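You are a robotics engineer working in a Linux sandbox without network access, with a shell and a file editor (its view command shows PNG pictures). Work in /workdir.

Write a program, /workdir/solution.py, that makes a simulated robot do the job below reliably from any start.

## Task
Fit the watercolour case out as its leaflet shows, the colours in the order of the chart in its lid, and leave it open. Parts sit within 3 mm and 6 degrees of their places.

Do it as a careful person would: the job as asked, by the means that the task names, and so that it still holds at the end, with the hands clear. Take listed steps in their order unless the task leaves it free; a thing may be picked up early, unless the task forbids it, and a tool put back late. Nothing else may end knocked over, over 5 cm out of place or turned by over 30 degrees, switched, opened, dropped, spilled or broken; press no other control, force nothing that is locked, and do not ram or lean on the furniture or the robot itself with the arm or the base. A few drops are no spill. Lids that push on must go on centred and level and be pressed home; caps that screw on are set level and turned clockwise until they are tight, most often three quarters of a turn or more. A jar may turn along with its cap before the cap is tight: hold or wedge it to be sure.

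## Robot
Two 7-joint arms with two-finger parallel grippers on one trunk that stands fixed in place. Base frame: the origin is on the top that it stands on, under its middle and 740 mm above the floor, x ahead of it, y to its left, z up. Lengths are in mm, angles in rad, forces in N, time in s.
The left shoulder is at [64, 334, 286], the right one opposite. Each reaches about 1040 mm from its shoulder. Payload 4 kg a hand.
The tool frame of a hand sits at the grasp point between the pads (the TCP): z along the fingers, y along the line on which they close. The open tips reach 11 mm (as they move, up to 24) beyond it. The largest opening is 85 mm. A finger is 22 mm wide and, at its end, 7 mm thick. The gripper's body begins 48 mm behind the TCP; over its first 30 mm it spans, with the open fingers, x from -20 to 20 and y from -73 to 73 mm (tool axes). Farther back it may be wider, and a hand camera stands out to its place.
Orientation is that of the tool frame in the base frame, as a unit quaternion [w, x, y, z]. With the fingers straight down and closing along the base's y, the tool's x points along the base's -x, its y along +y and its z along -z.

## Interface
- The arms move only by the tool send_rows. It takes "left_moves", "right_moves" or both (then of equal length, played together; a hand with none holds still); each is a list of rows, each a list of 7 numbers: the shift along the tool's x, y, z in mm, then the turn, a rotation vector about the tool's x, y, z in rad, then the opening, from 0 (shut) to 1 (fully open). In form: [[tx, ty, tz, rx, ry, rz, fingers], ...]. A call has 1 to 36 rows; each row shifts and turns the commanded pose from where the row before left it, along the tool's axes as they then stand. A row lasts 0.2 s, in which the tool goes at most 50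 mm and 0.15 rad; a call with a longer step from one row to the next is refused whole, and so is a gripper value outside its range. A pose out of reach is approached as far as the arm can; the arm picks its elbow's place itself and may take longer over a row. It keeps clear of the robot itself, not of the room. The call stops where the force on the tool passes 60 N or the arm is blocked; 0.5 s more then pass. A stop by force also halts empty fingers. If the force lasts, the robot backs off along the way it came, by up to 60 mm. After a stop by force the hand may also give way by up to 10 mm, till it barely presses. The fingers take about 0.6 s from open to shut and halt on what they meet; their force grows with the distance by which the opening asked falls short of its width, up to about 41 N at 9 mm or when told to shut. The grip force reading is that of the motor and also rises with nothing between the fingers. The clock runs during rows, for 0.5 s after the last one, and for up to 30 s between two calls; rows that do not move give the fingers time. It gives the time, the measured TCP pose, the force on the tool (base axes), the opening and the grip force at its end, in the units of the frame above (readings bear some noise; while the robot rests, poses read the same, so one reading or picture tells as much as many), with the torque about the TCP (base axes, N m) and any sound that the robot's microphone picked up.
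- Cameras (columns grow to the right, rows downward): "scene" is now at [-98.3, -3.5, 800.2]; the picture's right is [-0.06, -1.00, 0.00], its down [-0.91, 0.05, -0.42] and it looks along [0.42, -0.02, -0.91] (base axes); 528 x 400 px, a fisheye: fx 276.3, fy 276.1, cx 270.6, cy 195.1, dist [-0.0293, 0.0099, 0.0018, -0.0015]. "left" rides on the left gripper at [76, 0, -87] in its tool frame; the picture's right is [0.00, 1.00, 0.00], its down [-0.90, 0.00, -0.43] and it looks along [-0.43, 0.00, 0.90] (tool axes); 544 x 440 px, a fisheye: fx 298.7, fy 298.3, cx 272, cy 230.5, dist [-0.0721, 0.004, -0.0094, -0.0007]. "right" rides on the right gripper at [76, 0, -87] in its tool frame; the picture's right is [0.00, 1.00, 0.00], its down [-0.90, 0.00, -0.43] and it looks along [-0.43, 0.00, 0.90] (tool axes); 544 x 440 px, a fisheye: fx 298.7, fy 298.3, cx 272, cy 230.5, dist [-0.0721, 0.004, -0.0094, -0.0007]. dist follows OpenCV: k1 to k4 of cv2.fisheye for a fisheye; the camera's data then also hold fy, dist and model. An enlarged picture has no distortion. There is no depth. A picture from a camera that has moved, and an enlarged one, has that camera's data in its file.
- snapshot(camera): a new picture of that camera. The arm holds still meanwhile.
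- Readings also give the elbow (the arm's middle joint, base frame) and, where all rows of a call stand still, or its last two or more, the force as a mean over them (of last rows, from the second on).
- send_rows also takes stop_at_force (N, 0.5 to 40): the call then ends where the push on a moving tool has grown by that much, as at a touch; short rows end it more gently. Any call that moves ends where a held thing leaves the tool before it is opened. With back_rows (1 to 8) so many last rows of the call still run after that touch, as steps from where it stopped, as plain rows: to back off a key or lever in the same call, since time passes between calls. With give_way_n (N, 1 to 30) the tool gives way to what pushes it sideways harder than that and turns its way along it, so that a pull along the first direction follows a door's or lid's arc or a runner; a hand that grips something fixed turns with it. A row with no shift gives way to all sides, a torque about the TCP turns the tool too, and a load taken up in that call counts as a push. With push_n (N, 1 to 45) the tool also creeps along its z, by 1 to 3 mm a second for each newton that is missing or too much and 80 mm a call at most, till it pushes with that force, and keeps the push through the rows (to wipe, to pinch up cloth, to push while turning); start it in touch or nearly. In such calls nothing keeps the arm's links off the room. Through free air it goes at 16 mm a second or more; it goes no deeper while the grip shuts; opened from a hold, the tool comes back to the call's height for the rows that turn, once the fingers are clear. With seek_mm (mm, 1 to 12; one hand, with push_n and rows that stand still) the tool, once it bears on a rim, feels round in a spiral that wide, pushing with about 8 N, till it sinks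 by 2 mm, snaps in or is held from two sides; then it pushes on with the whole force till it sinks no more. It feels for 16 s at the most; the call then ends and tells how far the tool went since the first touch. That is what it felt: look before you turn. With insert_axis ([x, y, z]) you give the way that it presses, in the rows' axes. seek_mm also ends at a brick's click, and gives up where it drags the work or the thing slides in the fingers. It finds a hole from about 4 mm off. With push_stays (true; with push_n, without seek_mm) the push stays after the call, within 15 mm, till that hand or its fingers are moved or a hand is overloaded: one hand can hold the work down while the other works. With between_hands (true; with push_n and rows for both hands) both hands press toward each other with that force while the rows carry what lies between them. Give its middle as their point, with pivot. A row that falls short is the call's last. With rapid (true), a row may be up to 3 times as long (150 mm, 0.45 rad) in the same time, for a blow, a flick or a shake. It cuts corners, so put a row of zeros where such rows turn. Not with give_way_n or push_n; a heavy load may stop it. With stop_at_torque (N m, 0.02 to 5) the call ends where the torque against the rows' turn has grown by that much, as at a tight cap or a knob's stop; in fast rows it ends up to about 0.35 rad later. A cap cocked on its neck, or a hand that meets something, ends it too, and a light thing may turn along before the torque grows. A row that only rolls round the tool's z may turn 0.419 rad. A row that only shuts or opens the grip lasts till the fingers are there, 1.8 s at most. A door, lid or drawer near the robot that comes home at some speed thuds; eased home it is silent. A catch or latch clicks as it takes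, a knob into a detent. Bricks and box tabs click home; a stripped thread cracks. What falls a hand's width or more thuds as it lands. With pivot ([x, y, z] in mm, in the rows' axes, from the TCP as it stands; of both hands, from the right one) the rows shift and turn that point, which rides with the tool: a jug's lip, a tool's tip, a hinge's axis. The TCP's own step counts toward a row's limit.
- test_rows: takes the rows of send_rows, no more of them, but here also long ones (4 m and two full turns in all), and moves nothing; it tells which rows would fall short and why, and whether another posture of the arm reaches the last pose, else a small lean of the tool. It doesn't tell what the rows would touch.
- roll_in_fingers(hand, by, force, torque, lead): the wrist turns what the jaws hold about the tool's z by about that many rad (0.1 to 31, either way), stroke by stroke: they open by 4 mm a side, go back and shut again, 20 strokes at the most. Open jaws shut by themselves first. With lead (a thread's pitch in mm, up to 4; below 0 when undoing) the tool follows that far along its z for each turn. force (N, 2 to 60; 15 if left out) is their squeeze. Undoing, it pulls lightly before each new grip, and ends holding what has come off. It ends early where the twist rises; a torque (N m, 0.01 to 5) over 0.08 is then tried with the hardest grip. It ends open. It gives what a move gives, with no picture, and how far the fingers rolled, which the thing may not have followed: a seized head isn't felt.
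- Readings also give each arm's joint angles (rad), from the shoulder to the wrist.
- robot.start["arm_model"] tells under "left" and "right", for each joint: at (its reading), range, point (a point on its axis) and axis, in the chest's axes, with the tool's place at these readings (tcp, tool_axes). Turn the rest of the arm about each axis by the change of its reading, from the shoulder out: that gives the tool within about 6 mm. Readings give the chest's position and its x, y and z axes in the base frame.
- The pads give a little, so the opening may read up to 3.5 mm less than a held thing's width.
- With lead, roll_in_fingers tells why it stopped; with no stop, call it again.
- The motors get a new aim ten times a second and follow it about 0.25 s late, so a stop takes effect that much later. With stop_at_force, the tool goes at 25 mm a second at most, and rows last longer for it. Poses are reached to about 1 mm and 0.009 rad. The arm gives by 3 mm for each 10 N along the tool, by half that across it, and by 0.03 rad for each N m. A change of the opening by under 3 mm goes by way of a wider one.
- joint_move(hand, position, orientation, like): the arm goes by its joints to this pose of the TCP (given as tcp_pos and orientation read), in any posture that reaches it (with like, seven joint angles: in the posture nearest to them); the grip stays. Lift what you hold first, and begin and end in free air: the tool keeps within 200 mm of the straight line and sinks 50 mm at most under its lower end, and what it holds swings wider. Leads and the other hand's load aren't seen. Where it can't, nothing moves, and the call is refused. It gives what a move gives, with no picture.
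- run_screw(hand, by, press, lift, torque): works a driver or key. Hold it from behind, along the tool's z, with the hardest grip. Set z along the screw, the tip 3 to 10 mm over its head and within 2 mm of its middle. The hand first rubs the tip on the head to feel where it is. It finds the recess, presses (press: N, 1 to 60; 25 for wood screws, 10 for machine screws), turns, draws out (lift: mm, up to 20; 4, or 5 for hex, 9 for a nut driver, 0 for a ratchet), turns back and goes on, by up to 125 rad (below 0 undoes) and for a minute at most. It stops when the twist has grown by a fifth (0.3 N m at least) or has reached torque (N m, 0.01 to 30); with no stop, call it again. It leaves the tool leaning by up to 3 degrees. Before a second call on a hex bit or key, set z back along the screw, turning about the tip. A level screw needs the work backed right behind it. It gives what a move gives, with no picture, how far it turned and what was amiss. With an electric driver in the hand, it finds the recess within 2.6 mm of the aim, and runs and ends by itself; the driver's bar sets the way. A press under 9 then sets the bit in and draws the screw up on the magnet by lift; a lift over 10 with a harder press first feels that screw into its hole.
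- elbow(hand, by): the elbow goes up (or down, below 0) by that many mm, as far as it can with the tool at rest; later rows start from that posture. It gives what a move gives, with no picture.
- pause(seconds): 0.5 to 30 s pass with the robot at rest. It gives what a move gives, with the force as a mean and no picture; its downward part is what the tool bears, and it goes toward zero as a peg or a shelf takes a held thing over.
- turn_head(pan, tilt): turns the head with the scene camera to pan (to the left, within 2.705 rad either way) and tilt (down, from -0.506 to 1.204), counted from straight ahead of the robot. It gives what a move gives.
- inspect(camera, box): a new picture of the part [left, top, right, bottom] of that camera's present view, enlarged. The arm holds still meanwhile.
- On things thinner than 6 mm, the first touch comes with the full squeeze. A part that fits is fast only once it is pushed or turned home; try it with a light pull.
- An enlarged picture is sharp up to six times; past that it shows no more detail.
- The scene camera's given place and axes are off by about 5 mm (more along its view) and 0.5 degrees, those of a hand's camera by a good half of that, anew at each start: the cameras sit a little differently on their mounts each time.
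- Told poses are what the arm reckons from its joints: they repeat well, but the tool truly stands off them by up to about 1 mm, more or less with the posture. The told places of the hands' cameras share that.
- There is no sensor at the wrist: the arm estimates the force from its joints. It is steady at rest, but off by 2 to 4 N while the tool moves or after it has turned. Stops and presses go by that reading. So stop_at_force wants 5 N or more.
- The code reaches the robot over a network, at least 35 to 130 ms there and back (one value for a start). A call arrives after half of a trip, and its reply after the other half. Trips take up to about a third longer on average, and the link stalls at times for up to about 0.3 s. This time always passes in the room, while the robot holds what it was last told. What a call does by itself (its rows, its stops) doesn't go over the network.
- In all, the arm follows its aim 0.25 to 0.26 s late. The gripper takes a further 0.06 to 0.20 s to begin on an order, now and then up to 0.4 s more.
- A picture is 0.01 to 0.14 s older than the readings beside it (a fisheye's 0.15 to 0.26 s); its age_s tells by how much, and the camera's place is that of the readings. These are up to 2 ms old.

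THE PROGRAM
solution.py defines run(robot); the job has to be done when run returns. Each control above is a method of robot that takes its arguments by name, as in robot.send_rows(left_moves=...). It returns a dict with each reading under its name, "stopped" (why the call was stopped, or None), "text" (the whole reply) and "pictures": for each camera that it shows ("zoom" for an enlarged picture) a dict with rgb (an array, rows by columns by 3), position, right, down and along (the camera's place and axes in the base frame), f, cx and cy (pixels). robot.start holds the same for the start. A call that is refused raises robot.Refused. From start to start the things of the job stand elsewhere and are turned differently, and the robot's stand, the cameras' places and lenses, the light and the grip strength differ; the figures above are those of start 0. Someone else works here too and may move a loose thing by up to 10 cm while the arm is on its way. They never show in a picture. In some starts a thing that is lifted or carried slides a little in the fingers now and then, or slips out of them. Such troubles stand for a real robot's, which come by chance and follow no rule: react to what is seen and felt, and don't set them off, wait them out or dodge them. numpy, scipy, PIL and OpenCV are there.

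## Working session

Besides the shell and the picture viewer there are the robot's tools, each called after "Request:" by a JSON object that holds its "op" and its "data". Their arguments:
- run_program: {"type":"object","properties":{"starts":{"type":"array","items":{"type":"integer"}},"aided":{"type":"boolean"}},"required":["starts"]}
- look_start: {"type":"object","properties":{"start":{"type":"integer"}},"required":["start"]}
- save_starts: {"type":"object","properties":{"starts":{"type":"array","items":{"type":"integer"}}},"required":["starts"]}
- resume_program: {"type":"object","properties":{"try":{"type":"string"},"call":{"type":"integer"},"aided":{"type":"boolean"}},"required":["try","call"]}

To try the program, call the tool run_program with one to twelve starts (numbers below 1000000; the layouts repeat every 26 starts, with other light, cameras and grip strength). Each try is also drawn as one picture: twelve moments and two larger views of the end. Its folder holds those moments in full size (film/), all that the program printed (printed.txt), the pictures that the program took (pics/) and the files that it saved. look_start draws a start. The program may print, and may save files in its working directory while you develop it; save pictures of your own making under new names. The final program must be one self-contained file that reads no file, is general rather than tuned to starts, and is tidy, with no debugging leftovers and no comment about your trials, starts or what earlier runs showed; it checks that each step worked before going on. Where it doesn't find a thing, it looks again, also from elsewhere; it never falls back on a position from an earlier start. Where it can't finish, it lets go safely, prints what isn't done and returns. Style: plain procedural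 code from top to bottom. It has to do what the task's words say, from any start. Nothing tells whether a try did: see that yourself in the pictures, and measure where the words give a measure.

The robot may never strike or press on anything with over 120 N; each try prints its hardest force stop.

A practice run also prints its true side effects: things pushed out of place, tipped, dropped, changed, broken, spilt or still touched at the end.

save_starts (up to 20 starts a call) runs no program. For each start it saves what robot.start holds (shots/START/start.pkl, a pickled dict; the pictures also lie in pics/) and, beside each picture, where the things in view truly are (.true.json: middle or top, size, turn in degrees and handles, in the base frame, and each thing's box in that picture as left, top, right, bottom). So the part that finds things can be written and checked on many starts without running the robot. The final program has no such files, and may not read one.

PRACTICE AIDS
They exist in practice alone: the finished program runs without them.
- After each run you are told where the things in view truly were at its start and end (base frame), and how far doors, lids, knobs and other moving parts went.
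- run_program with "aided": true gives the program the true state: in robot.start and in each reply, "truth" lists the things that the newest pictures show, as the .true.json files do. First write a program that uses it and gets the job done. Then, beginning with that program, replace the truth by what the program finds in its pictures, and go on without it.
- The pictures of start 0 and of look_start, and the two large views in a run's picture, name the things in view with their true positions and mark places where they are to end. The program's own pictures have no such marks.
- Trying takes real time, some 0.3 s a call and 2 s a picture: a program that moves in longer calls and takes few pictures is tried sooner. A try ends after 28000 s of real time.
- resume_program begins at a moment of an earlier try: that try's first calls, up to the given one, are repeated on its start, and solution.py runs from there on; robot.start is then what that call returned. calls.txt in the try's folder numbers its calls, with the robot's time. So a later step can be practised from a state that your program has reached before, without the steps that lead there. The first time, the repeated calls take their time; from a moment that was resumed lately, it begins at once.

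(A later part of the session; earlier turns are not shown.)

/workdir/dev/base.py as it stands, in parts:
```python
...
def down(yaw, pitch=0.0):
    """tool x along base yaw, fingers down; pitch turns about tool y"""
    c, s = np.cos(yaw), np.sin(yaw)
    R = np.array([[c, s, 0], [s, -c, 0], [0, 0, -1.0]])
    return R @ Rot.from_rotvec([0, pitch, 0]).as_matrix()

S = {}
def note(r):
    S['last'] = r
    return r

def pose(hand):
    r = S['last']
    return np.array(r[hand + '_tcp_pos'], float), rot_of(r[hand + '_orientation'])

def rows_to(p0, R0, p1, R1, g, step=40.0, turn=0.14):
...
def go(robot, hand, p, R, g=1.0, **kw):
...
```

Request:
{"op": "run_program", "data": {"starts": [0]}}

```text
start 0: the program ran to its end; ended at 10 s after 13 calls; force stops 0; side effects: none; picture: runs/003_start0/film.png
truly, at the start (base frame, mm): pan rail middle [466.0, -425.0, 15.0], turned 90.0 degrees; pan rail middle [466.0, -235.0, 15.0], turned 90.0 degrees; watercolour block middle [391.0, -80.0, 17.0], turned 90.0 degrees; watercolour block middle [311.0, -500.0, 17.0], turned 96.0 degrees; watercolour block middle [311.0, -160.0, 17.0], turned 85.0 degrees; watercolour block middle [391.0, -580.0, 17.0], turned 88.0 degrees; watercolour block middle [311.0, -580.0, 17.0], turned 97.0 degrees; watercolour block middle [391.0, -160.0, 17.0], turned 86.0 degrees; watercolour block middle [391.0, -500.0, 17.0], turned 86.0 degrees; watercolour block middle [311.0, -80.0, 17.0], turned 97.0 degrees; mixing well middle [231.0, -160.0, 18.0], turned 90.0 degrees; brass dipper middle [231.0, -80.0, 22.0], turned 90.0 degrees; travel brush middle [236.0, -545.0, 23.0], turned 90.0 degrees; painting t-shirt middle [362.0, -774.0, 38.0], its own corners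 (two of the hem, then the upper outer ends) [[370.0, -854.0, 6.0], [359.0, -782.0, 5.0], [460.0, -725.0, 5.0], [286.0, -829.0, 5.0]], the middle of its top edge [386.0, -686.0, 12.0], 20% lying open; basket middle [371.0, -778.0, 35.0], turned 0.0 degrees; paint box board middle [351.0, -330.0, 13.0], turned 90.0 degrees
truly, at the end (base frame, mm): pan rail middle [466.0, -425.0, 15.0], turned 90.0 degrees; pan rail middle [466.0, -235.0, 15.0], turned 90.0 degrees; watercolour block middle [391.0, -80.0, 17.0], turned 90.0 degrees; watercolour block middle [311.0, -500.0, 17.0], turned 96.0 degrees; watercolour block middle [311.0, -160.0, 17.0], turned 85.0 degrees; watercolour block middle [391.0, -580.0, 17.0], turned 88.0 degrees; watercolour block middle [311.0, -580.0, 17.0], turned 97.0 degrees; watercolour block middle [391.0, -160.0, 17.0], turned 86.0 degrees; watercolour block middle [391.0, -500.0, 17.0], turned 86.0 degrees; watercolour block middle [311.0, -80.0, 17.0], turned 97.0 degrees; mixing well middle [231.0, -160.0, 18.0], turned 90.0 degrees; brass dipper middle [231.0, -80.0, 22.0], turned 90.0 degrees; travel brush middle [236.0, -545.0, 23.0], turned 90.0 degrees; paint box board middle [351.0, -330.0, 13.0], turned 90.0 degrees; watercolour case lid middle [204.0, -330.0, 89.0], turned to 105.0 degrees (shut 0.0, open 105.0); watercolour case middle [316.0, -330.0, 22.0], turned 90.0 degrees
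truly, parts that move: watercolour case lid turns from 0 (shut) to 105 (open) degrees: 105 at the start, 105 to 105 on the way, 105 at the end
clock: 1.4
left_tcp_pos: [535.3, -94.1, 256.2]
left_orientation: [0.0, 0.0, 1.0, 0.001]
left_force: [0.1, 0.4, 1.0]
left_torque: [-0.02, 0.06, -0.04]
left_width: 85.2
left_finger_force: 0.1
left_joint angles: [0.749, 0.874, 0.073, 0.665, -0.056, 1.606, 2.436]
left_elbow: [299.8, 114.0, 555.0]
right_tcp_pos: [429.9, -450.3, 300.1]
right_orientation: [0.0, 0.087, 0.996, 0.0]
right_force: [-1.2, 0.3, 0.8]
right_torque: [0.04, -0.23, -0.17]
right_width: 85.2
right_finger_force: 0.0
right_joint angles: [0.304, 0.244, 0.792, 1.667, -0.18, 1.306, -2.796]
right_elbow: [163.9, -304.8, 693.1]
right joints allow a turn about the tool's z of: [1.222, -6.109]
chest position: [0.1, 0.0, 285.9]
chest axes: [[1.0, 0.0, 0.0], [0.0, 1.0, 0.0], [0.0, 0.0, 1.0]]
head pan, tilt: [-0.056, 1.14]
a 1.4 [429.9, -450.3, 300.1] [0.0, 0.087, 0.996, 0.0] [0.304, 0.244, 0.792, 1.667, -0.18, 1.306, -2.796] [163.9, -304.8, 693.1] []
b 4.1 [428.5, -450.3, 299.0] [0.003, 0.65, 0.76, 0.001] [0.478, 1.11, 2.183, 1.682, -0.979, 2.047, -3.058] [403.8, -169.2, 468.1] []
c 4.9 [427.5, -451.3, 298.7] [0.003, 0.654, 0.756, 0.001] [0.476, 1.11, 2.183, 1.686, -0.977, 2.047, -3.061] [403.8, -169.9, 467.9] []
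leaflet 5.8 [426.7, -451.9, 299.0] [0.003, 0.653, 0.757, 0.001] [0.475, 1.108, 2.183, 1.686, -0.976, 2.046, -3.06] [404.0, -170.0, 468.9] []
taken
1.53 times; it has an f, cx and cy of its own
lid 6.8 [425.6, -451.9, 297.4] [0.003, 0.657, 0.754, 0.001] [0.475, 1.112, 2.183, 1.693, -0.976, 2.044, -3.063] [403.9, -170.1, 468.1] []
case 7.7 [424.5, -452.0, 296.4] [0.003, 0.66, 0.751, 0.001] [0.476, 1.114, 2.187, 1.698, -0.976, 2.044, -3.067] [404.9, -170.0, 467.1] []
```

Request:
{"op": "save_starts", "data": {"starts": [20,21,22,23,24,25,26,27]}}

```text
shots/20: start.pkl, pics/000_scene.true.json, pics/000_right.true.json, pics/000_left.true.json
shots/21: start.pkl, pics/000_scene.true.json, pics/000_right.true.json, pics/000_left.true.json
shots/22: start.pkl, pics/000_scene.true.json, pics/000_right.true.json, pics/000_left.true.json
shots/23: start.pkl, pics/000_scene.true.json, pics/000_right.true.json, pics/000_left.true.json
shots/24: start.pkl, pics/000_scene.true.json, pics/000_right.true.json, pics/000_left.true.json
shots/25: start.pkl, pics/000_scene.true.json, pics/000_right.true.json, pics/000_left.true.json
shots/26: start.pkl, pics/000_scene.true.json, pics/000_right.true.json, pics/000_left.true.json
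shots/27: start.pkl, pics/000_scene.true.json, pics/000_right.true.json, pics/000_left.true.json
```

```bash
cd /workdir; python3 -c "
import json,pickle
for s in range(20,28):
  st=pickle.load(open(f'shots/{s}/start.pkl','rb'))
  print(s, st['left_tcp_pos'], st['right_tcp_pos'], st['head pan, tilt'], st['right_joint angles'])
  seen={}
  for c in ['scene','left','right']:
    d=json.load(open(f'shots/{s}/pics/000_{c}.true.json'))
    for t in d['things']:
      k=(t['name'],tuple(int(x) for x in t['centre']),t.get('yaw',t.get('now')))
      seen[k]=t
  print(s,' '.join(f'{k[0][-5:]}{k[1][:2]}{k[2]}' for k in sorted(seen,key=str)))
"
cat dev/base.py > solution.py; cat >> solution.py <<'EOF'

def run(robot):
    note(robot.start)
    def show(tag):
        r = S['last']
        print(tag, r['clock'], r['right_tcp_pos'], r['right_orientation'], r['right_joint angles'], r['right_elbow'], list(r['pictures']))
    r = go(robot, 'right', [430, -450, 300], down(np.radians(270))); show('b')
    r = go(robot, 'right', [430, -450, 300], down(0)); show('c')
    robot.snapshot(camera='right')
    r = go(robot, 'right', [420, -600, 280], down(0, -0.7)); show('leaflet')
    r = robot.snapshot(camera='right'); print(r['text'])
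    r = robot.inspect(camera='right', box=[136, 60, 408, 280]); print(r['text'])
    r = go(robot, 'right', [400, -330, 200], down(0, -0.4)); show('lid')
    robot.snapshot(camera='right')
    r = go(robot, 'right', [330, -330, 160], down(0)); show('case')
    robot.snapshot(camera='right')
    r = robot.turn_head(pan=-1.2, tilt=1.1)
    robot.snapshot(camera='scene')
EOF
```

```text
20 [539.8, -60.3, 306.3] [419.3, -466.1, 339.8] [-0.611, 1.201] [0.34, 0.218, 0.892, 1.58, -0.171, 1.426, -2.576]
20 ipper(231, -80)90.0  well(231, -160)90.0 board(351, -330)90.0  rail(466, -235)90.0  rail(466, -425)90.0 brush(236, -545)90.0 block(311, -160)85.0 block(311, -500)96.0 block(311, -580)97.0 block(311, -80)97.0 block(391, -160)86.0 block(391, -500)86.0 block(391, -580)88.0 block(391, -80)90.0 e lid(204, -330)105.0  case(316, -330)90.0
21 [450.9, -91.2, 292.7] [436.9, -594.1, 274.0] [-0.723, 1.141] [-0.372, 0.394, 0.356, 1.489, -0.14, 1.283, -2.4]
21 asket(371, -778)0.0 ipper(231, -80)90.0  tube(261, 98)90.0  well(231, -160)90.0 shirt(362, -774)None  rail(466, -235)90.0  rail(466, -425)90.0 brush(236, -545)90.0 block(311, -160)85.0 block(311, -500)96.0 block(311, -580)97.0 block(311, -80)97.0 block(391, -160)86.0 block(391, -500)86.0 block(391, -580)88.0 block(391, -80)90.0
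22 [541.0, -48.0, 316.3] [506.6, -542.3, 294.2] [-0.763, 0.75] [-0.017, 0.511, 0.728, 1.325, -0.335, 1.426, -2.416]
22 asket(371, -778)0.0 ipper(231, -80)90.0  well(231, -160)90.0 board(351, -330)90.0 shirt(362, -774)None  rail(466, -235)90.0  rail(466, -425)90.0 brush(236, -545)90.0 block(311, -160)85.0 block(311, -500)96.0 block(311, -580)97.0 block(311, -80)97.0 block(391, -160)86.0 block(391, -500)86.0 block(391, -580)88.0 block(391, -80)90.0
23 [536.5, -87.4, 251.8] [501.4, -549.4, 297.7] [-0.244, 0.916] [-0.035, 0.504, 0.724, 1.323, -0.33, 1.433, -2.402]
23 asket(371, -778)0.0 ipper(231, -80)90.0  well(231, -160)90.0 board(351, -330)90.0 shirt(362, -774)None  rail(466, -235)90.0  rail(466, -425)90.0 brush(236, -545)90.0 block(311, -160)85.0 block(311, -500)96.0 block(311, -580)97.0 block(311, -80)97.0 block(391, -160)86.0 block(391, -500)86.0 block(391, -580)88.0 block(391, -80)90.0
24 [376.1, -3.7, 271.0] [172.9, -660.6, 341.6] [-0.525, 1.171] [-0.553, 0.099, 0.778, 1.669, -0.07, 1.403, -1.801]
24 ipper(231, -80)90.0 ozzle(261, 158)90.0  tube(261, 98)90.0 aflet(5, -646)85.0  well(231, -160)90.0  rail(466, -235)90.0  rail(466, -425)90.0 brush(235, -545)90.0 block(311, -160)85.0 block(311, -500)96.0 block(311, -580)97.0 block(311, -80)97.0 block(391, -160)86.0 block(391, -500)86.0 block(391, -580)88.0 block(391, -80)90.0
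25 [542.0, -33.9, 289.7] [435.9, -492.6, 344.7] [-0.651, 0.745] [0.26, 0.298, 0.923, 1.489, -0.237, 1.473, -2.475]
25 asket(371, -728)0.0 ipper(231, -30)90.0  well(231, -110)90.0 shirt(362, -724)None  rail(466, -185)90.0  rail(466, -375)90.0 brush(236, -495)90.0 block(311, -110)85.0 block(311, -30)97.0 block(311, -450)96.0 block(311, -530)97.0 block(391, -110)86.0 block(391, -30)90.0 block(391, -450)86.0 block(391, -530)88.0 e lid(204, -280)105.0
26 [375.1, -18.2, 268.8] [425.8, -620.2, 325.8] [-0.154, 1.201] [-0.435, 0.384, 0.367, 1.337, -0.136, 1.445, -2.349]
26 ipper(231, -80)90.0 ozzle(261, 158)90.0  tube(261, 98)90.0  well(231, -160)90.0 shirt(362, -774)None  rail(466, -235)90.0  rail(466, -425)90.0 brush(235, -545)90.0 block(311, -160)85.0 block(311, -500)96.0 block(311, -580)97.0 block(311, -80)97.0 block(391, -160)86.0 block(391, -500)86.0 block(391, -580)88.0 block(391, -80)90.0
27 [536.2, -86.6, 262.7] [387.4, -545.0, 345.2] [-0.827, 1.066] [-0.166, 0.199, 0.525, 1.534, -0.101, 1.436, -2.445]
27 ipper(231, -80)90.0  tube(261, 98)90.0  well(231, -160)90.0 shirt(362, -774)None  rail(466, -235)90.0  rail(466, -425)90.0 brush(235, -545)90.0 block(311, -160)85.0 block(311, -500)96.0 block(311, -580)97.0 block(311, -80)97.0 block(391, -160)86.0 block(391, -500)86.0 block(391, -580)88.0 block(391, -80)90.0 e lid(204, -330)105.0
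```

Request:
{"op": "run_program", "data": {"starts": [0]}}

```text
start 0: the program ran to its end; ended at 14 s after 12 calls; force stops 0; side effects: none; picture: runs/005_start0/film.png
truly, at the start (base frame, mm): pan rail middle [466.0, -425.0, 15.0], turned 90.0 degrees; pan rail middle [466.0, -235.0, 15.0], turned 90.0 degrees; watercolour block middle [391.0, -80.0, 17.0], turned 90.0 degrees; watercolour block middle [311.0, -500.0, 17.0], turned 96.0 degrees; watercolour block middle [311.0, -160.0, 17.0], turned 85.0 degrees; watercolour block middle [391.0, -580.0, 17.0], turned 88.0 degrees; watercolour block middle [311.0, -580.0, 17.0], turned 97.0 degrees; watercolour block middle [391.0, -160.0, 17.0], turned 86.0 degrees; watercolour block middle [391.0, -500.0, 17.0], turned 86.0 degrees; watercolour block middle [311.0, -80.0, 17.0], turned 97.0 degrees; mixing well middle [231.0, -160.0, 18.0], turned 90.0 degrees; brass dipper middle [231.0, -80.0, 22.0], turned 90.0 degrees; travel brush middle [236.0, -545.0, 23.0], turned 90.0 degrees; painting t-shirt middle [362.0, -774.0, 38.0], its own corners (two of the hem, then the upper outer ends) [[370.0, -854.0, 6.0], [359.0, -782.0, 5.0], [460.0, -725.0, 5.0], [286.0, -829.0, 5.0]], the middle of its top edge [386.0, -686.0, 12.0], 20% lying open; basket middle [371.0, -778.0, 35.0], turned 0.0 degrees; paint box board middle [351.0, -330.0, 13.0], turned 90.0 degrees
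truly, at the end (base frame, mm): pan rail middle [466.0, -425.0, 15.0], turned 90.0 degrees; pan rail middle [466.0, -235.0, 15.0], turned 90.0 degrees; watercolour block middle [391.0, -80.0, 17.0], turned 90.0 degrees; watercolour block middle [311.0, -500.0, 17.0], turned 96.0 degrees; watercolour block middle [311.0, -160.0, 17.0], turned 85.0 degrees; watercolour block middle [391.0, -580.0, 17.0], turned 88.0 degrees; watercolour block middle [311.0, -580.0, 17.0], turned 97.0 degrees; watercolour block middle [391.0, -160.0, 17.0], turned 86.0 degrees; watercolour block middle [391.0, -500.0, 17.0], turned 86.0 degrees; watercolour block middle [311.0, -80.0, 17.0], turned 97.0 degrees; mixing well middle [231.0, -160.0, 18.0], turned 90.0 degrees; brass dipper middle [231.0, -80.0, 22.0], turned 90.0 degrees; travel brush middle [236.0, -545.0, 23.0], turned 90.0 degrees; watercolour case lid middle [204.0, -330.0, 89.0], turned to 105.0 degrees (shut 0.0, open 105.0); watercolour case middle [316.0, -330.0, 22.0], turned 90.0 degrees; paint box board middle [351.0, -330.0, 13.0], turned 90.0 degrees
truly, parts that move: watercolour case lid turns from 0 (shut) to 105 (open) degrees: 105 at the start, 105 to 105 on the way, 105 at the end
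b 3.1 [429.8, -449.9, 299.8] [-0.001, 0.709, -0.705, 0.001] [-0.007, 0.209, 0.386, 1.658, -0.082, 1.288, -1.157] [149.9, -336.0, 697.0] []
c 6.1 [429.7, -449.7, 300.2] [0.002, 1.0, -0.004, -0.001] [-0.176, 0.206, 0.169, 1.649, -0.031, 1.29, 0.344] [144.9, -351.1, 697.2] []
leaflet 7.8 [420.4, -600.0, 278.7] [-0.003, 0.94, 0.002, -0.342] [-0.349, 0.838, 0.264, 0.911, 0.183, 2.005, 0.62] [353.0, -443.0, 566.0] []
taken
1.53 times; it has an f, cx and cy of its own
lid 10.2 [399.8, -330.0, 199.7] [0.002, 0.98, 0.001, -0.2] [0.091, 0.489, 0.133, 1.665, -0.044, 1.393, 0.058] [257.9, -317.1, 657.0] []
case 11.6 [329.9, -330.4, 160.2] [-0.002, 1.0, -0.001, -0.001] [0.101, 0.138, 0.124, 2.267, -0.03, 0.738, 0.042] [118.9, -328.9, 702.0] []
```

```bash
cd /workdir; ls -R runs/005_start0; cat runs/005_start0/calls.txt; cat runs/005_start0/pics/*zoom*.json; grep -h leaflet -r shots/*/pics/*.true.json -o | wc -l; python3 -c "
import json
for t in json.load(open('shots/24/pics/000_right.true.json'))['things']+json.load(open('shots/24/pics/000_scene.true.json'))['things']:
  if 'leaf' in t['name']: print(t)"
```

```text
runs/005_start0:
calls.txt
film
film.png
pics
printed.txt
solution.py

runs/005_start0/film:
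00_0s.png
01_0s.png
02_6s.png
03_6s.png
04_6s.png
05_12s.png
06_12s.png
07_14s.png
08_14s.png
09_14s.png
10_14s.png
11_14s.png

runs/005_start0/pics:
000_left.json
000_left.png
000_right.json
000_right.png
000_scene.json
000_scene.png
004_right.json
004_right.png
006_right.json
006_right.png
007_zoom.json
007_zoom.png
009_right.json
009_right.png
012_right.json
012_right.png
014_scene.json
014_scene.png
1 3.1 s send_rows
2 6.1 s send_rows
3 6.2 s snapshot
4 7.8 s send_rows
5 7.9 s snapshot
6 8.0 s inspect
7 10.2 s send_rows
8 10.3 s snapshot
9 11.6 s send_rows
10 11.7 s snapshot
11 13.5 s turn_head
12 13.6 s snapshot
{"position": [534.3, -599.8, 295.0], "right": [0.0033, -1.0, -0.0059], "down": [-0.4136, -0.0068, 0.9104], "along": [-0.9104, -0.0006, -0.4136], "f": 456.5, "cx": 271.8, "cy": 400.6, "age_s": 0.242}3
{'name': 'leaflet', 'centre': [5.0, -646.0, 133.0], 'size': [420.0, 193.0, 265.0], 'yaw': 85.0, 'tilt': 0, 'foot_top_z': [0.0, 265.0], 'box': [-17, -7, 570, 173]}
{'name': 'leaflet', 'centre': [5.0, -646.0, 133.0], 'size': [420.0, 193.0, 265.0], 'yaw': 85.0, 'tilt': 0, 'foot_top_z': [0.0, 265.0], 'box': [354, 116, 490, 228]}
```

View /workdir/runs/005_start0/film.png

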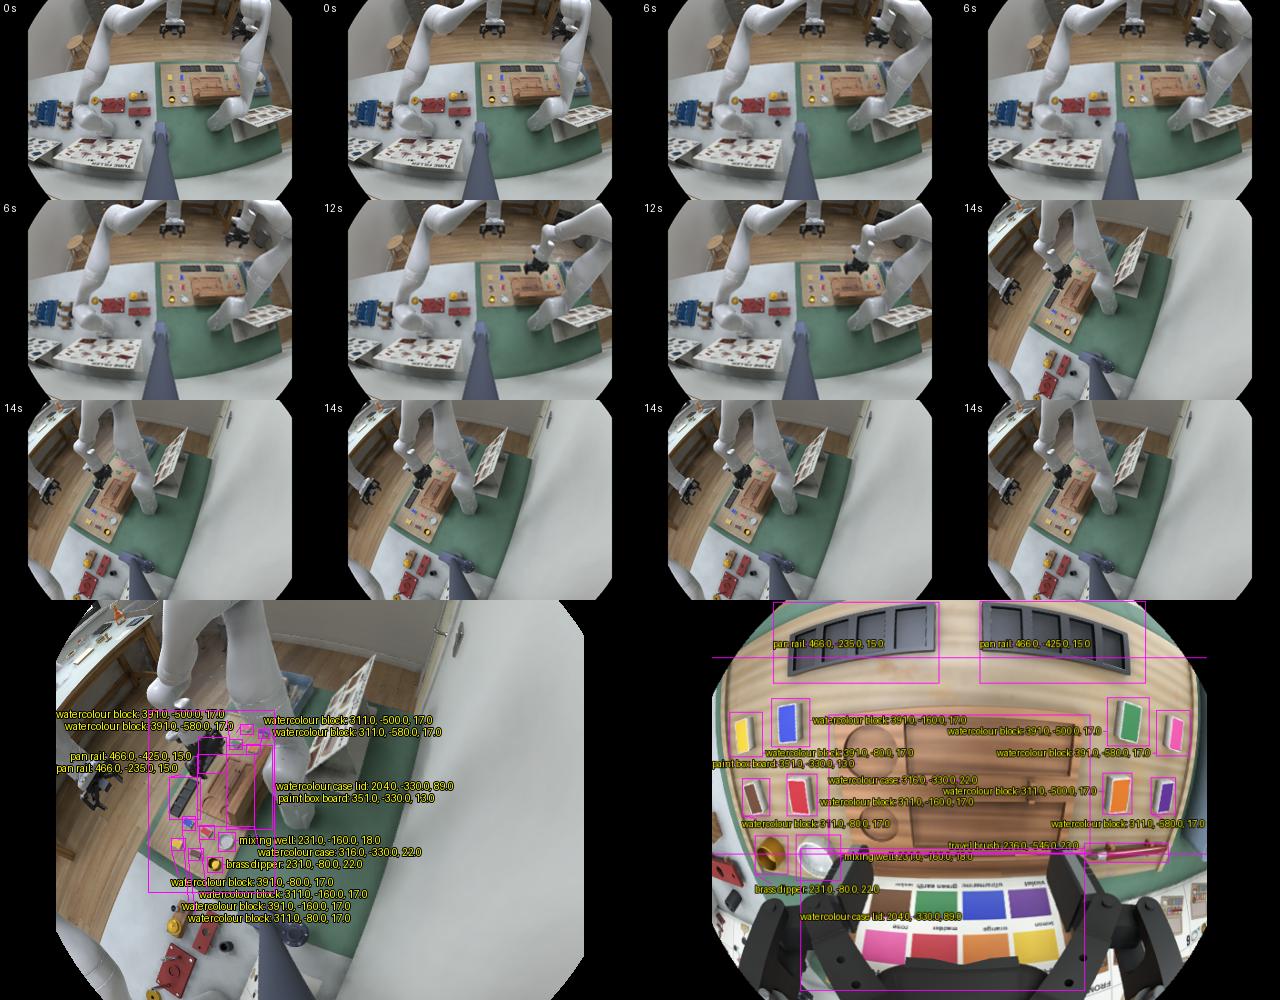

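```bash
cd /workdir; python3 -c "
import cv2,numpy as np
ims=[cv2.resize(cv2.rotate(cv2.imread(f'runs/005_start0/pics/{n}.png'),cv2.ROTATE_180),None,fx=1.7,fy=1.7,interpolation=cv2.INTER_CUBIC) for n in ['004_right','006_right','009_right','012_right']]
cv2.imwrite('/tmp/m.png',np.vstack([np.hstack(ims[:2]),np.hstack(ims[2:])]))
"
```

```text
(no output)
```

View /tmp/m.png

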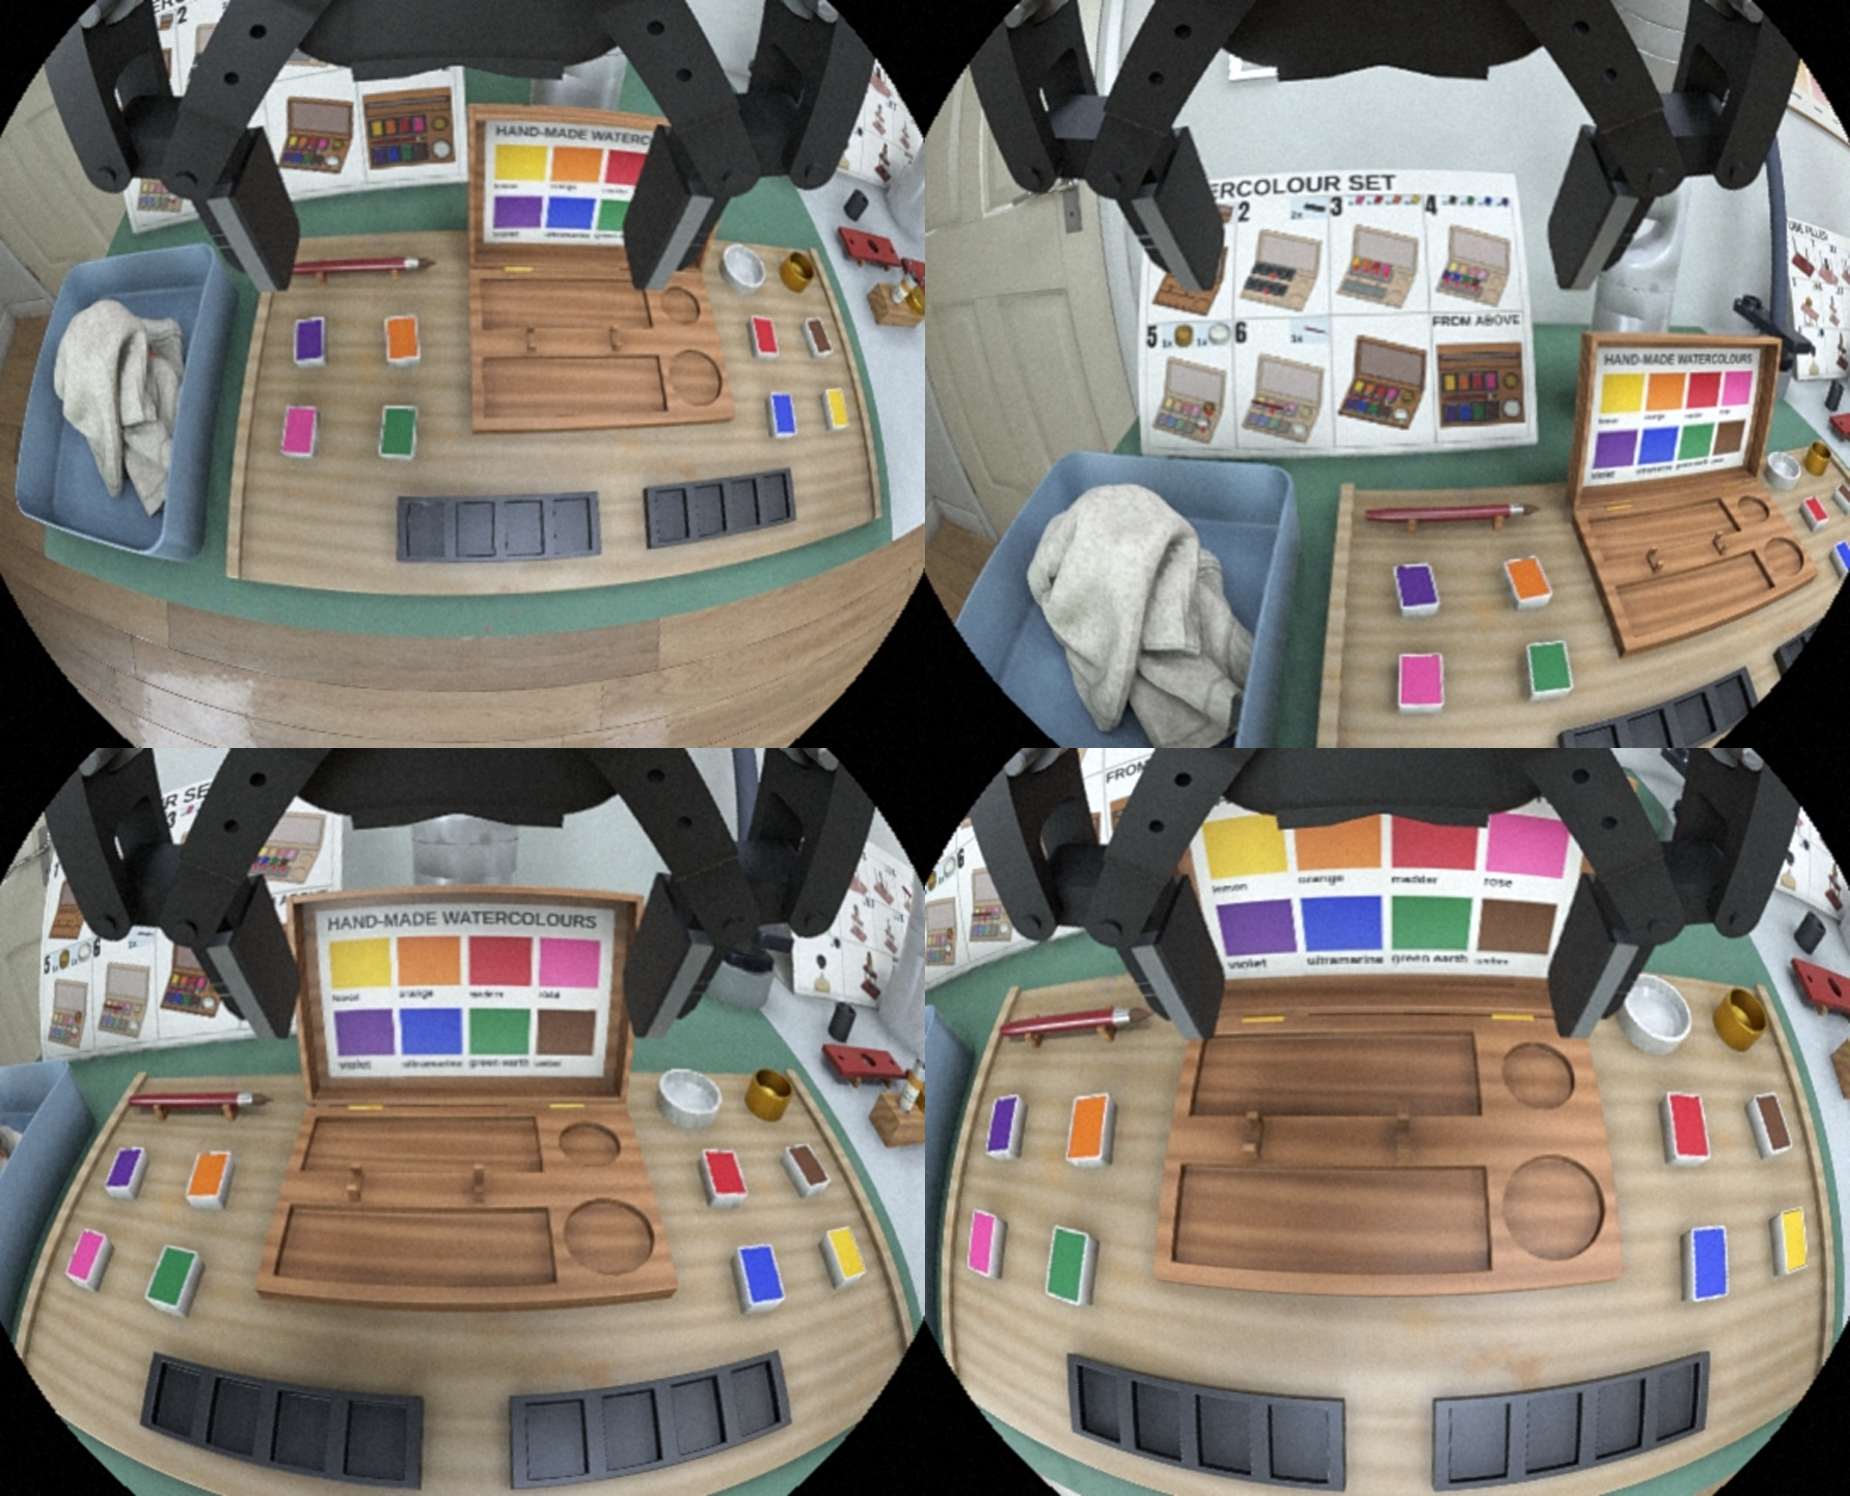

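```bash
cd /workdir; cat dev/base.py > solution.py; cat >> solution.py <<'EOF'

def project(pic, P):
    d = np.atleast_2d(P) - pic['position']
    x, y, z = d @ pic['right'], d @ pic['down'], d @ pic['along']
    r = np.hypot(x, y); th = np.arctan2(r, z); k = pic['dist']
    td = th * (1 + k[0]*th**2 + k[1]*th**4 + k[2]*th**6 + k[3]*th**8)
    return np.stack([pic['cx'] + pic['f']*td*x/r, pic['cy'] + pic['fy']*td*y/r], -1)

def run(robot):
    note(robot.start)
    def show(tag):
        r = S['last']
        print(tag, r['clock'], r['right_tcp_pos'], r['right_orientation'], r['right_joint angles'], r['right_elbow'], list(r['pictures']))
    r = go(robot, 'right', [430, -450, 300], down(np.radians(270))); show('b')
    r = go(robot, 'right', [430, -450, 300], down(0)); show('c')
    r = go(robot, 'right', [300, -650, 260], down(0, -0.7)); show('leaflet')
    r = robot.snapshot(camera='right'); pic = r['pictures']['right']
    for z in (190, 80):
        for k, y in enumerate((-800, -700, -600, -500)):
            x = (10 if z > 100 else 60) + (y + 646) * 0.087
            u, v = project(pic, [x, y, z])[0]
            robot.inspect(camera='right', box=[int(u - 60), int(v - 55), int(u + 60), int(v + 55)])
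EOF
```

```text
(no output)
```

Request:
{"op": "run_program", "data": {"starts": [0]}}

```text
start 0: the program ran to its end; ended at 9 s after 12 calls; force stops 0; side effects: none; picture: runs/006_start0/film.png
truly, at the start (base frame, mm): pan rail middle [466.0, -425.0, 15.0], turned 90.0 degrees; pan rail middle [466.0, -235.0, 15.0], turned 90.0 degrees; watercolour block middle [391.0, -80.0, 17.0], turned 90.0 degrees; watercolour block middle [311.0, -500.0, 17.0], turned 96.0 degrees; watercolour block middle [311.0, -160.0, 17.0], turned 85.0 degrees; watercolour block middle [391.0, -580.0, 17.0], turned 88.0 degrees; watercolour block middle [311.0, -580.0, 17.0], turned 97.0 degrees; watercolour block middle [391.0, -160.0, 17.0], turned 86.0 degrees; watercolour block middle [391.0, -500.0, 17.0], turned 86.0 degrees; watercolour block middle [311.0, -80.0, 17.0], turned 97.0 degrees; mixing well middle [231.0, -160.0, 18.0], turned 90.0 degrees; brass dipper middle [231.0, -80.0, 22.0], turned 90.0 degrees; travel brush middle [236.0, -545.0, 23.0], turned 90.0 degrees; painting t-shirt middle [362.0, -774.0, 38.0], its own corners (two of the hem, then the upper outer ends) [[370.0, -854.0, 6.0], [359.0, -782.0, 5.0], [460.0, -725.0, 5.0], [286.0, -829.0, 5.0]], the middle of its top edge [386.0, -686.0, 12.0], 20% lying open; basket middle [371.0, -778.0, 35.0], turned 0.0 degrees; paint box board middle [351.0, -330.0, 13.0], turned 90.0 degrees
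truly, at the end (base frame, mm): pan rail middle [466.0, -425.0, 15.0], turned 90.0 degrees; pan rail middle [466.0, -235.0, 15.0], turned 90.0 degrees; watercolour block middle [391.0, -80.0, 17.0], turned 90.0 degrees; watercolour block middle [311.0, -500.0, 17.0], turned 96.0 degrees; watercolour block middle [311.0, -160.0, 17.0], turned 85.0 degrees; watercolour block middle [391.0, -580.0, 17.0], turned 88.0 degrees; watercolour block middle [311.0, -580.0, 17.0], turned 97.0 degrees; watercolour block middle [391.0, -160.0, 17.0], turned 86.0 degrees; watercolour block middle [391.0, -500.0, 17.0], turned 86.0 degrees; watercolour block middle [311.0, -80.0, 17.0], turned 97.0 degrees; mixing well middle [231.0, -160.0, 18.0], turned 90.0 degrees; brass dipper middle [231.0, -80.0, 22.0], turned 90.0 degrees; travel brush middle [236.0, -545.0, 23.0], turned 90.0 degrees; painting t-shirt middle [362.0, -774.0, 38.0], its own corners (two of the hem, then the upper outer ends) [[370.0, -854.0, 6.0], [359.0, -782.0, 5.0], [460.0, -725.0, 5.0], [286.0, -829.0, 5.0]], the middle of its top edge [386.0, -686.0, 12.0], 20% lying open; basket middle [371.0, -778.0, 35.0], turned 0.0 degrees; leaflet middle [31.0, -658.0, 133.0], turned 94.0 degrees
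truly, parts that move: watercolour case lid turns from 0 (shut) to 105 (open) degrees: 105 at the start, 105 to 105 on the way, 105 at the end
b 3.0 [429.5, -449.7, 300.8] [-0.001, 0.708, -0.706, 0.001] [-0.005, 0.206, 0.386, 1.658, -0.082, 1.29, -1.161] [148.9, -336.0, 697.0] []
c 6.0 [429.9, -450.0, 298.7] [-0.001, 1.0, 0.001, -0.002] [-0.183, 0.209, 0.168, 1.649, -0.037, 1.29, 0.36] [146.0, -351.0, 697.0] []
leaflet 8.1 [298.8, -650.1, 260.0] [0.0, 0.939, -0.005, -0.343] [-0.456, 0.658, 0.319, 1.335, 0.269, 1.702, 0.717] [289.9, -449.0, 617.8] []
```

```bash
cd /workdir; python3 -c "
import cv2,numpy as np,glob
fs=sorted(glob.glob('runs/006_start0/pics/*zoom.png'))
ims=[cv2.rotate(cv2.imread(f),cv2.ROTATE_180) for f in fs]
print([i.shape for i in ims])
cv2.imwrite('/tmp/m.png',np.vstack([np.hstack(ims[:4]),np.hstack(ims[4:])]))
"
```

```text
[(544, 544, 3), (544, 544, 3), (544, 544, 3), (544, 544, 3), (544, 544, 3), (544, 544, 3), (544, 544, 3), (544, 544, 3)]
```

View /tmp/m.png

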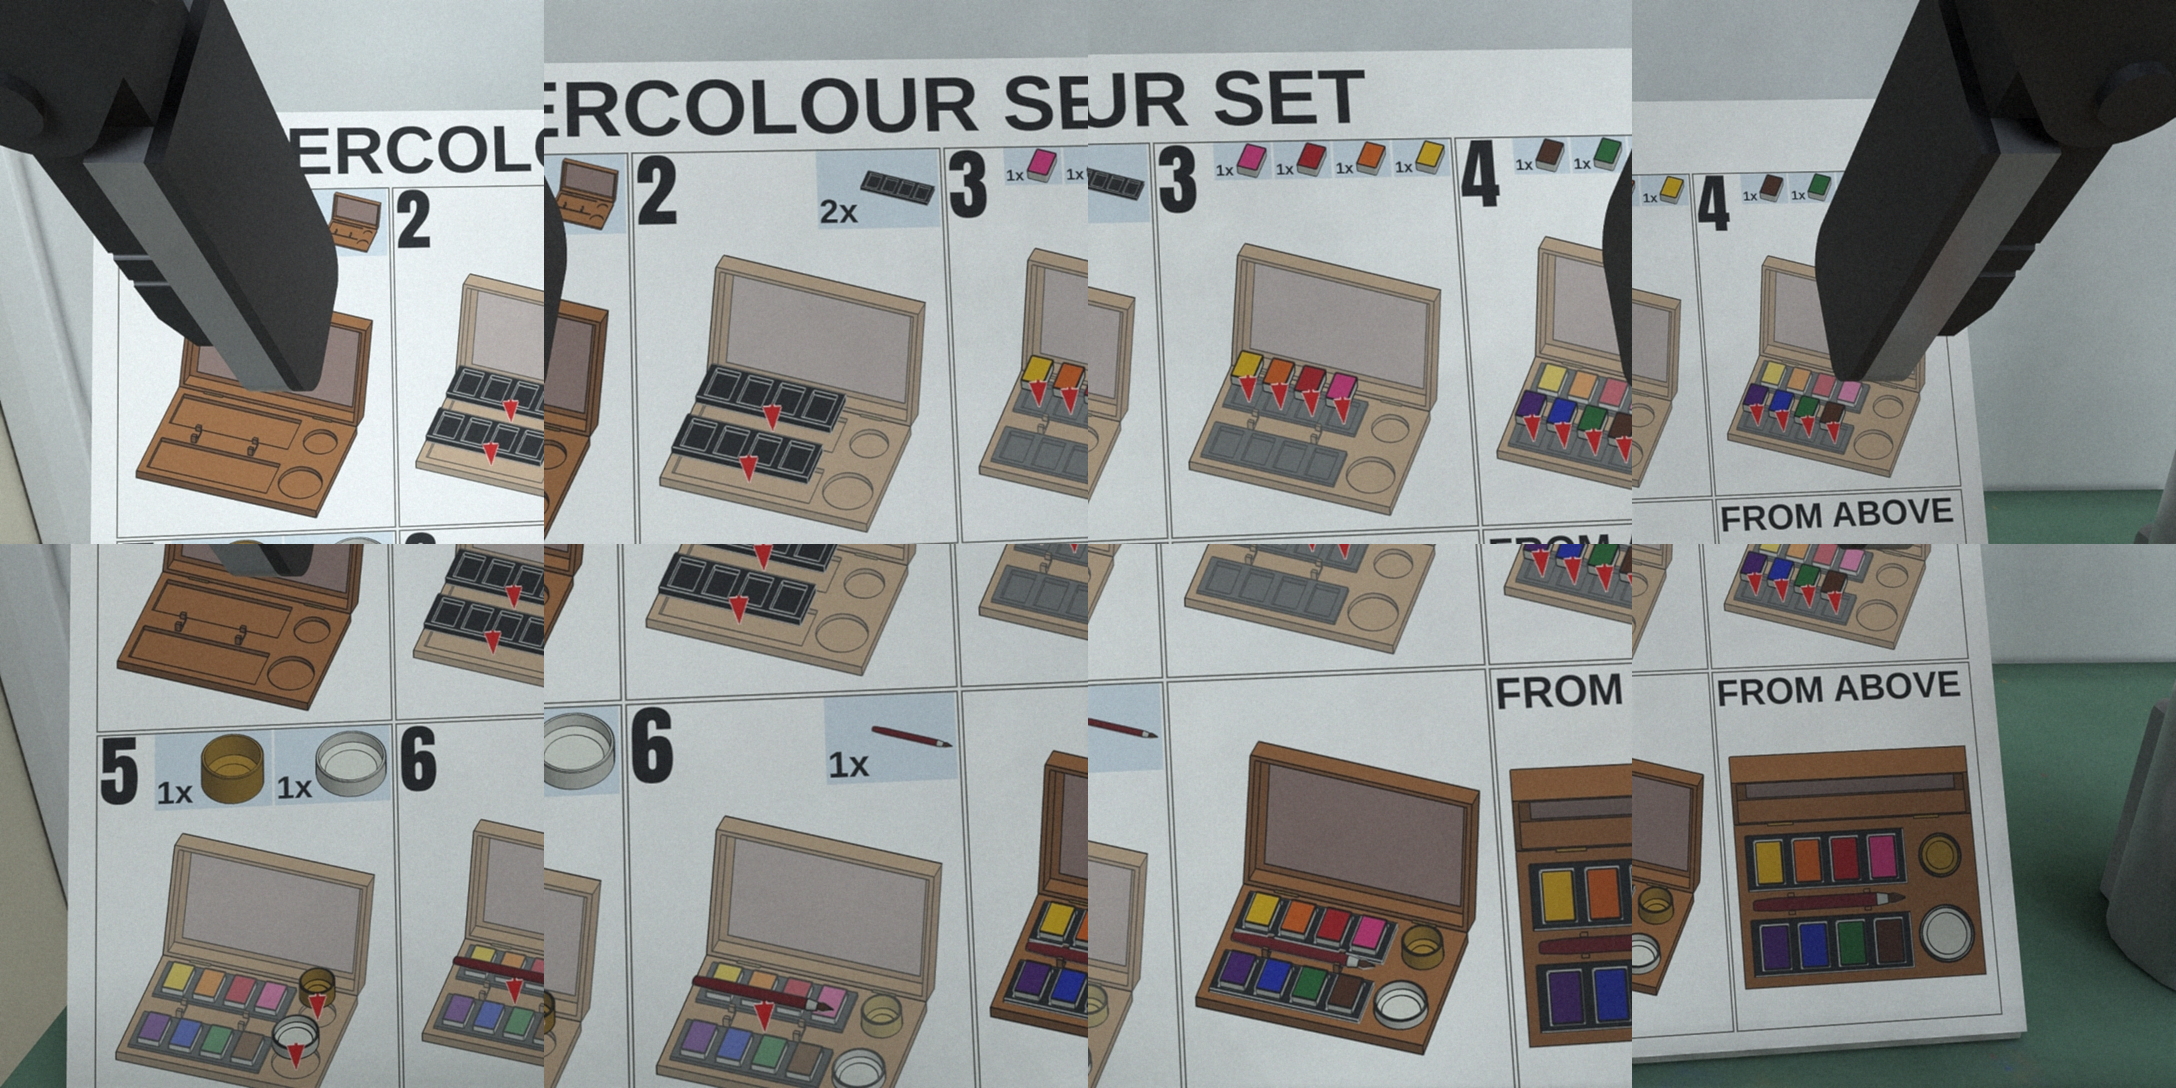

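```bash
cd /workdir; cat >> dev/base.py <<'EOF'

def project(pic, P):
    d = np.atleast_2d(P) - pic['position']
    x, y, z = d @ pic['right'], d @ pic['down'], d @ pic['along']
    if 'dist' not in pic:
        return np.stack([pic['cx'] + pic['f']*x/z, pic['cy'] + pic.get('fy', pic['f'])*y/z], -1)
    r = np.hypot(x, y) + 1e-9; th = np.arctan2(r, z); k = pic['dist']
    td = th * (1 + k[0]*th**2 + k[1]*th**4 + k[2]*th**6 + k[3]*th**8)
    return np.stack([pic['cx'] + pic['f']*td*x/r, pic['cy'] + pic['fy']*td*y/r], -1)

import pickle
LOG = []
def keep(tag, r, key):
    LOG.append(dict(tag=tag, pic=r['pictures'][key], read={k: v for k, v in S['last'].items() if k != 'pictures'}, truth=r.get('truth')))
    return r['pictures'][key]
def snap(robot, tag):
    return keep(tag, robot.snapshot(camera='right'), 'right')
def zoom(robot, tag, pic, P, half=45):
    u, v = project(pic, P)[0]
    u = np.clip(u, half, 544 - half); v = np.clip(v, half, 440 - half)
    return keep(tag, robot.inspect(camera='right', box=[int(u - half), int(v - half), int(u + half), int(v + half)]), 'zoom')
def dump():
    pickle.dump(LOG, open('log.pkl', 'wb'))
EOF
cat dev/base.py > solution.py; cat >> solution.py <<'EOF'

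def run(robot):
    note(robot.start)
    def show(tag):
        r = S['last']
        print(tag, r['clock'], r['right_tcp_pos'], r['right_orientation'], r['right_joint angles'], r['right_elbow'])
    r = go(robot, 'right', [430, -450, 300], down(np.radians(270))); show('b')
    r = go(robot, 'right', [400, -330, 200], down(0)); show('c')
    pic = snap(robot, 'top')
    for y in (-400, -360, -330, -290, -250):
        for pitch in (0, -0.05, -0.1):
            p0, R0 = pose('right')
            t = robot.test_rows(right_moves=rows_to(p0, R0, np.array([278., y, 42]), down(0, pitch), 1, step=400))
            print(y, pitch, t['text'].replace('\n', ' | ')[:300])
    for tag, p, yaw, pitch in [('A', [330, -370, 110], 0, 0), ('B', [320, -270, 100], 0, 0), ('C', [400, -330, 80], 0, -0.5), ('D', [330, -330, 130], 1.57, 0), ('E', [330, -330, 130], -1.57, 0)]:
        if tag == 'E': go(robot, 'right', p, down(0))
        go(robot, 'right', p, down(yaw, pitch)); show(tag)
        pic = snap(robot, tag)
        for i, P in enumerate([[316, -395, 25], [316, -320, 25], [316, -250, 22], [370, -400, 22], [370, -260, 22]]):
            zoom(robot, f'{tag}{i}', pic, P, 75)
    go(robot, 'right', [430, -425, 130], down(0))
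    for tag, p, yaw, pitch, P in [('R', [430, -425, 80], 0, 0, [466, -425, 20]), ('R2', [470, -425, 60], 0, -0.4, [466, -425, 20]), ('K', [391, -500, 70], 0, 0, [391, -500, 20]), ('Br', [270, -545, 90], 0, 0, [236, -545, 20])]:
        go(robot, 'right', p, down(yaw, pitch)); show(tag)
        pic = snap(robot, tag)
        zoom(robot, tag + 'z', pic, P, 70 if tag == 'K' else 120)
    go(robot, 'right', [400, -500, 150], down(0))
    go(robot, 'right', [400, -120, 150], down(0))
    go(robot, 'right', [270, -120, 100], down(0)); show('cups')
    pic = snap(robot, 'cups')
    zoom(robot, 'well', pic, [231, -160, 20], 60); zoom(robot, 'dipper', pic, [231, -80, 20], 60)
    go(robot, 'right', [380, -120, 150], down(0))
    for g in (1, 0.7, 0.5, 0.3, 0.15, 0):
        note(robot.send_rows(right_moves=[[0, 0, 0, 0, 0, 0, g]]))
        print(g, S['last']['right_width'], S['last']['right_finger_force'], S['last']['clock'])
        snap(robot, f'g{g}')
    dump()
EOF
```

```text
(no output)
```

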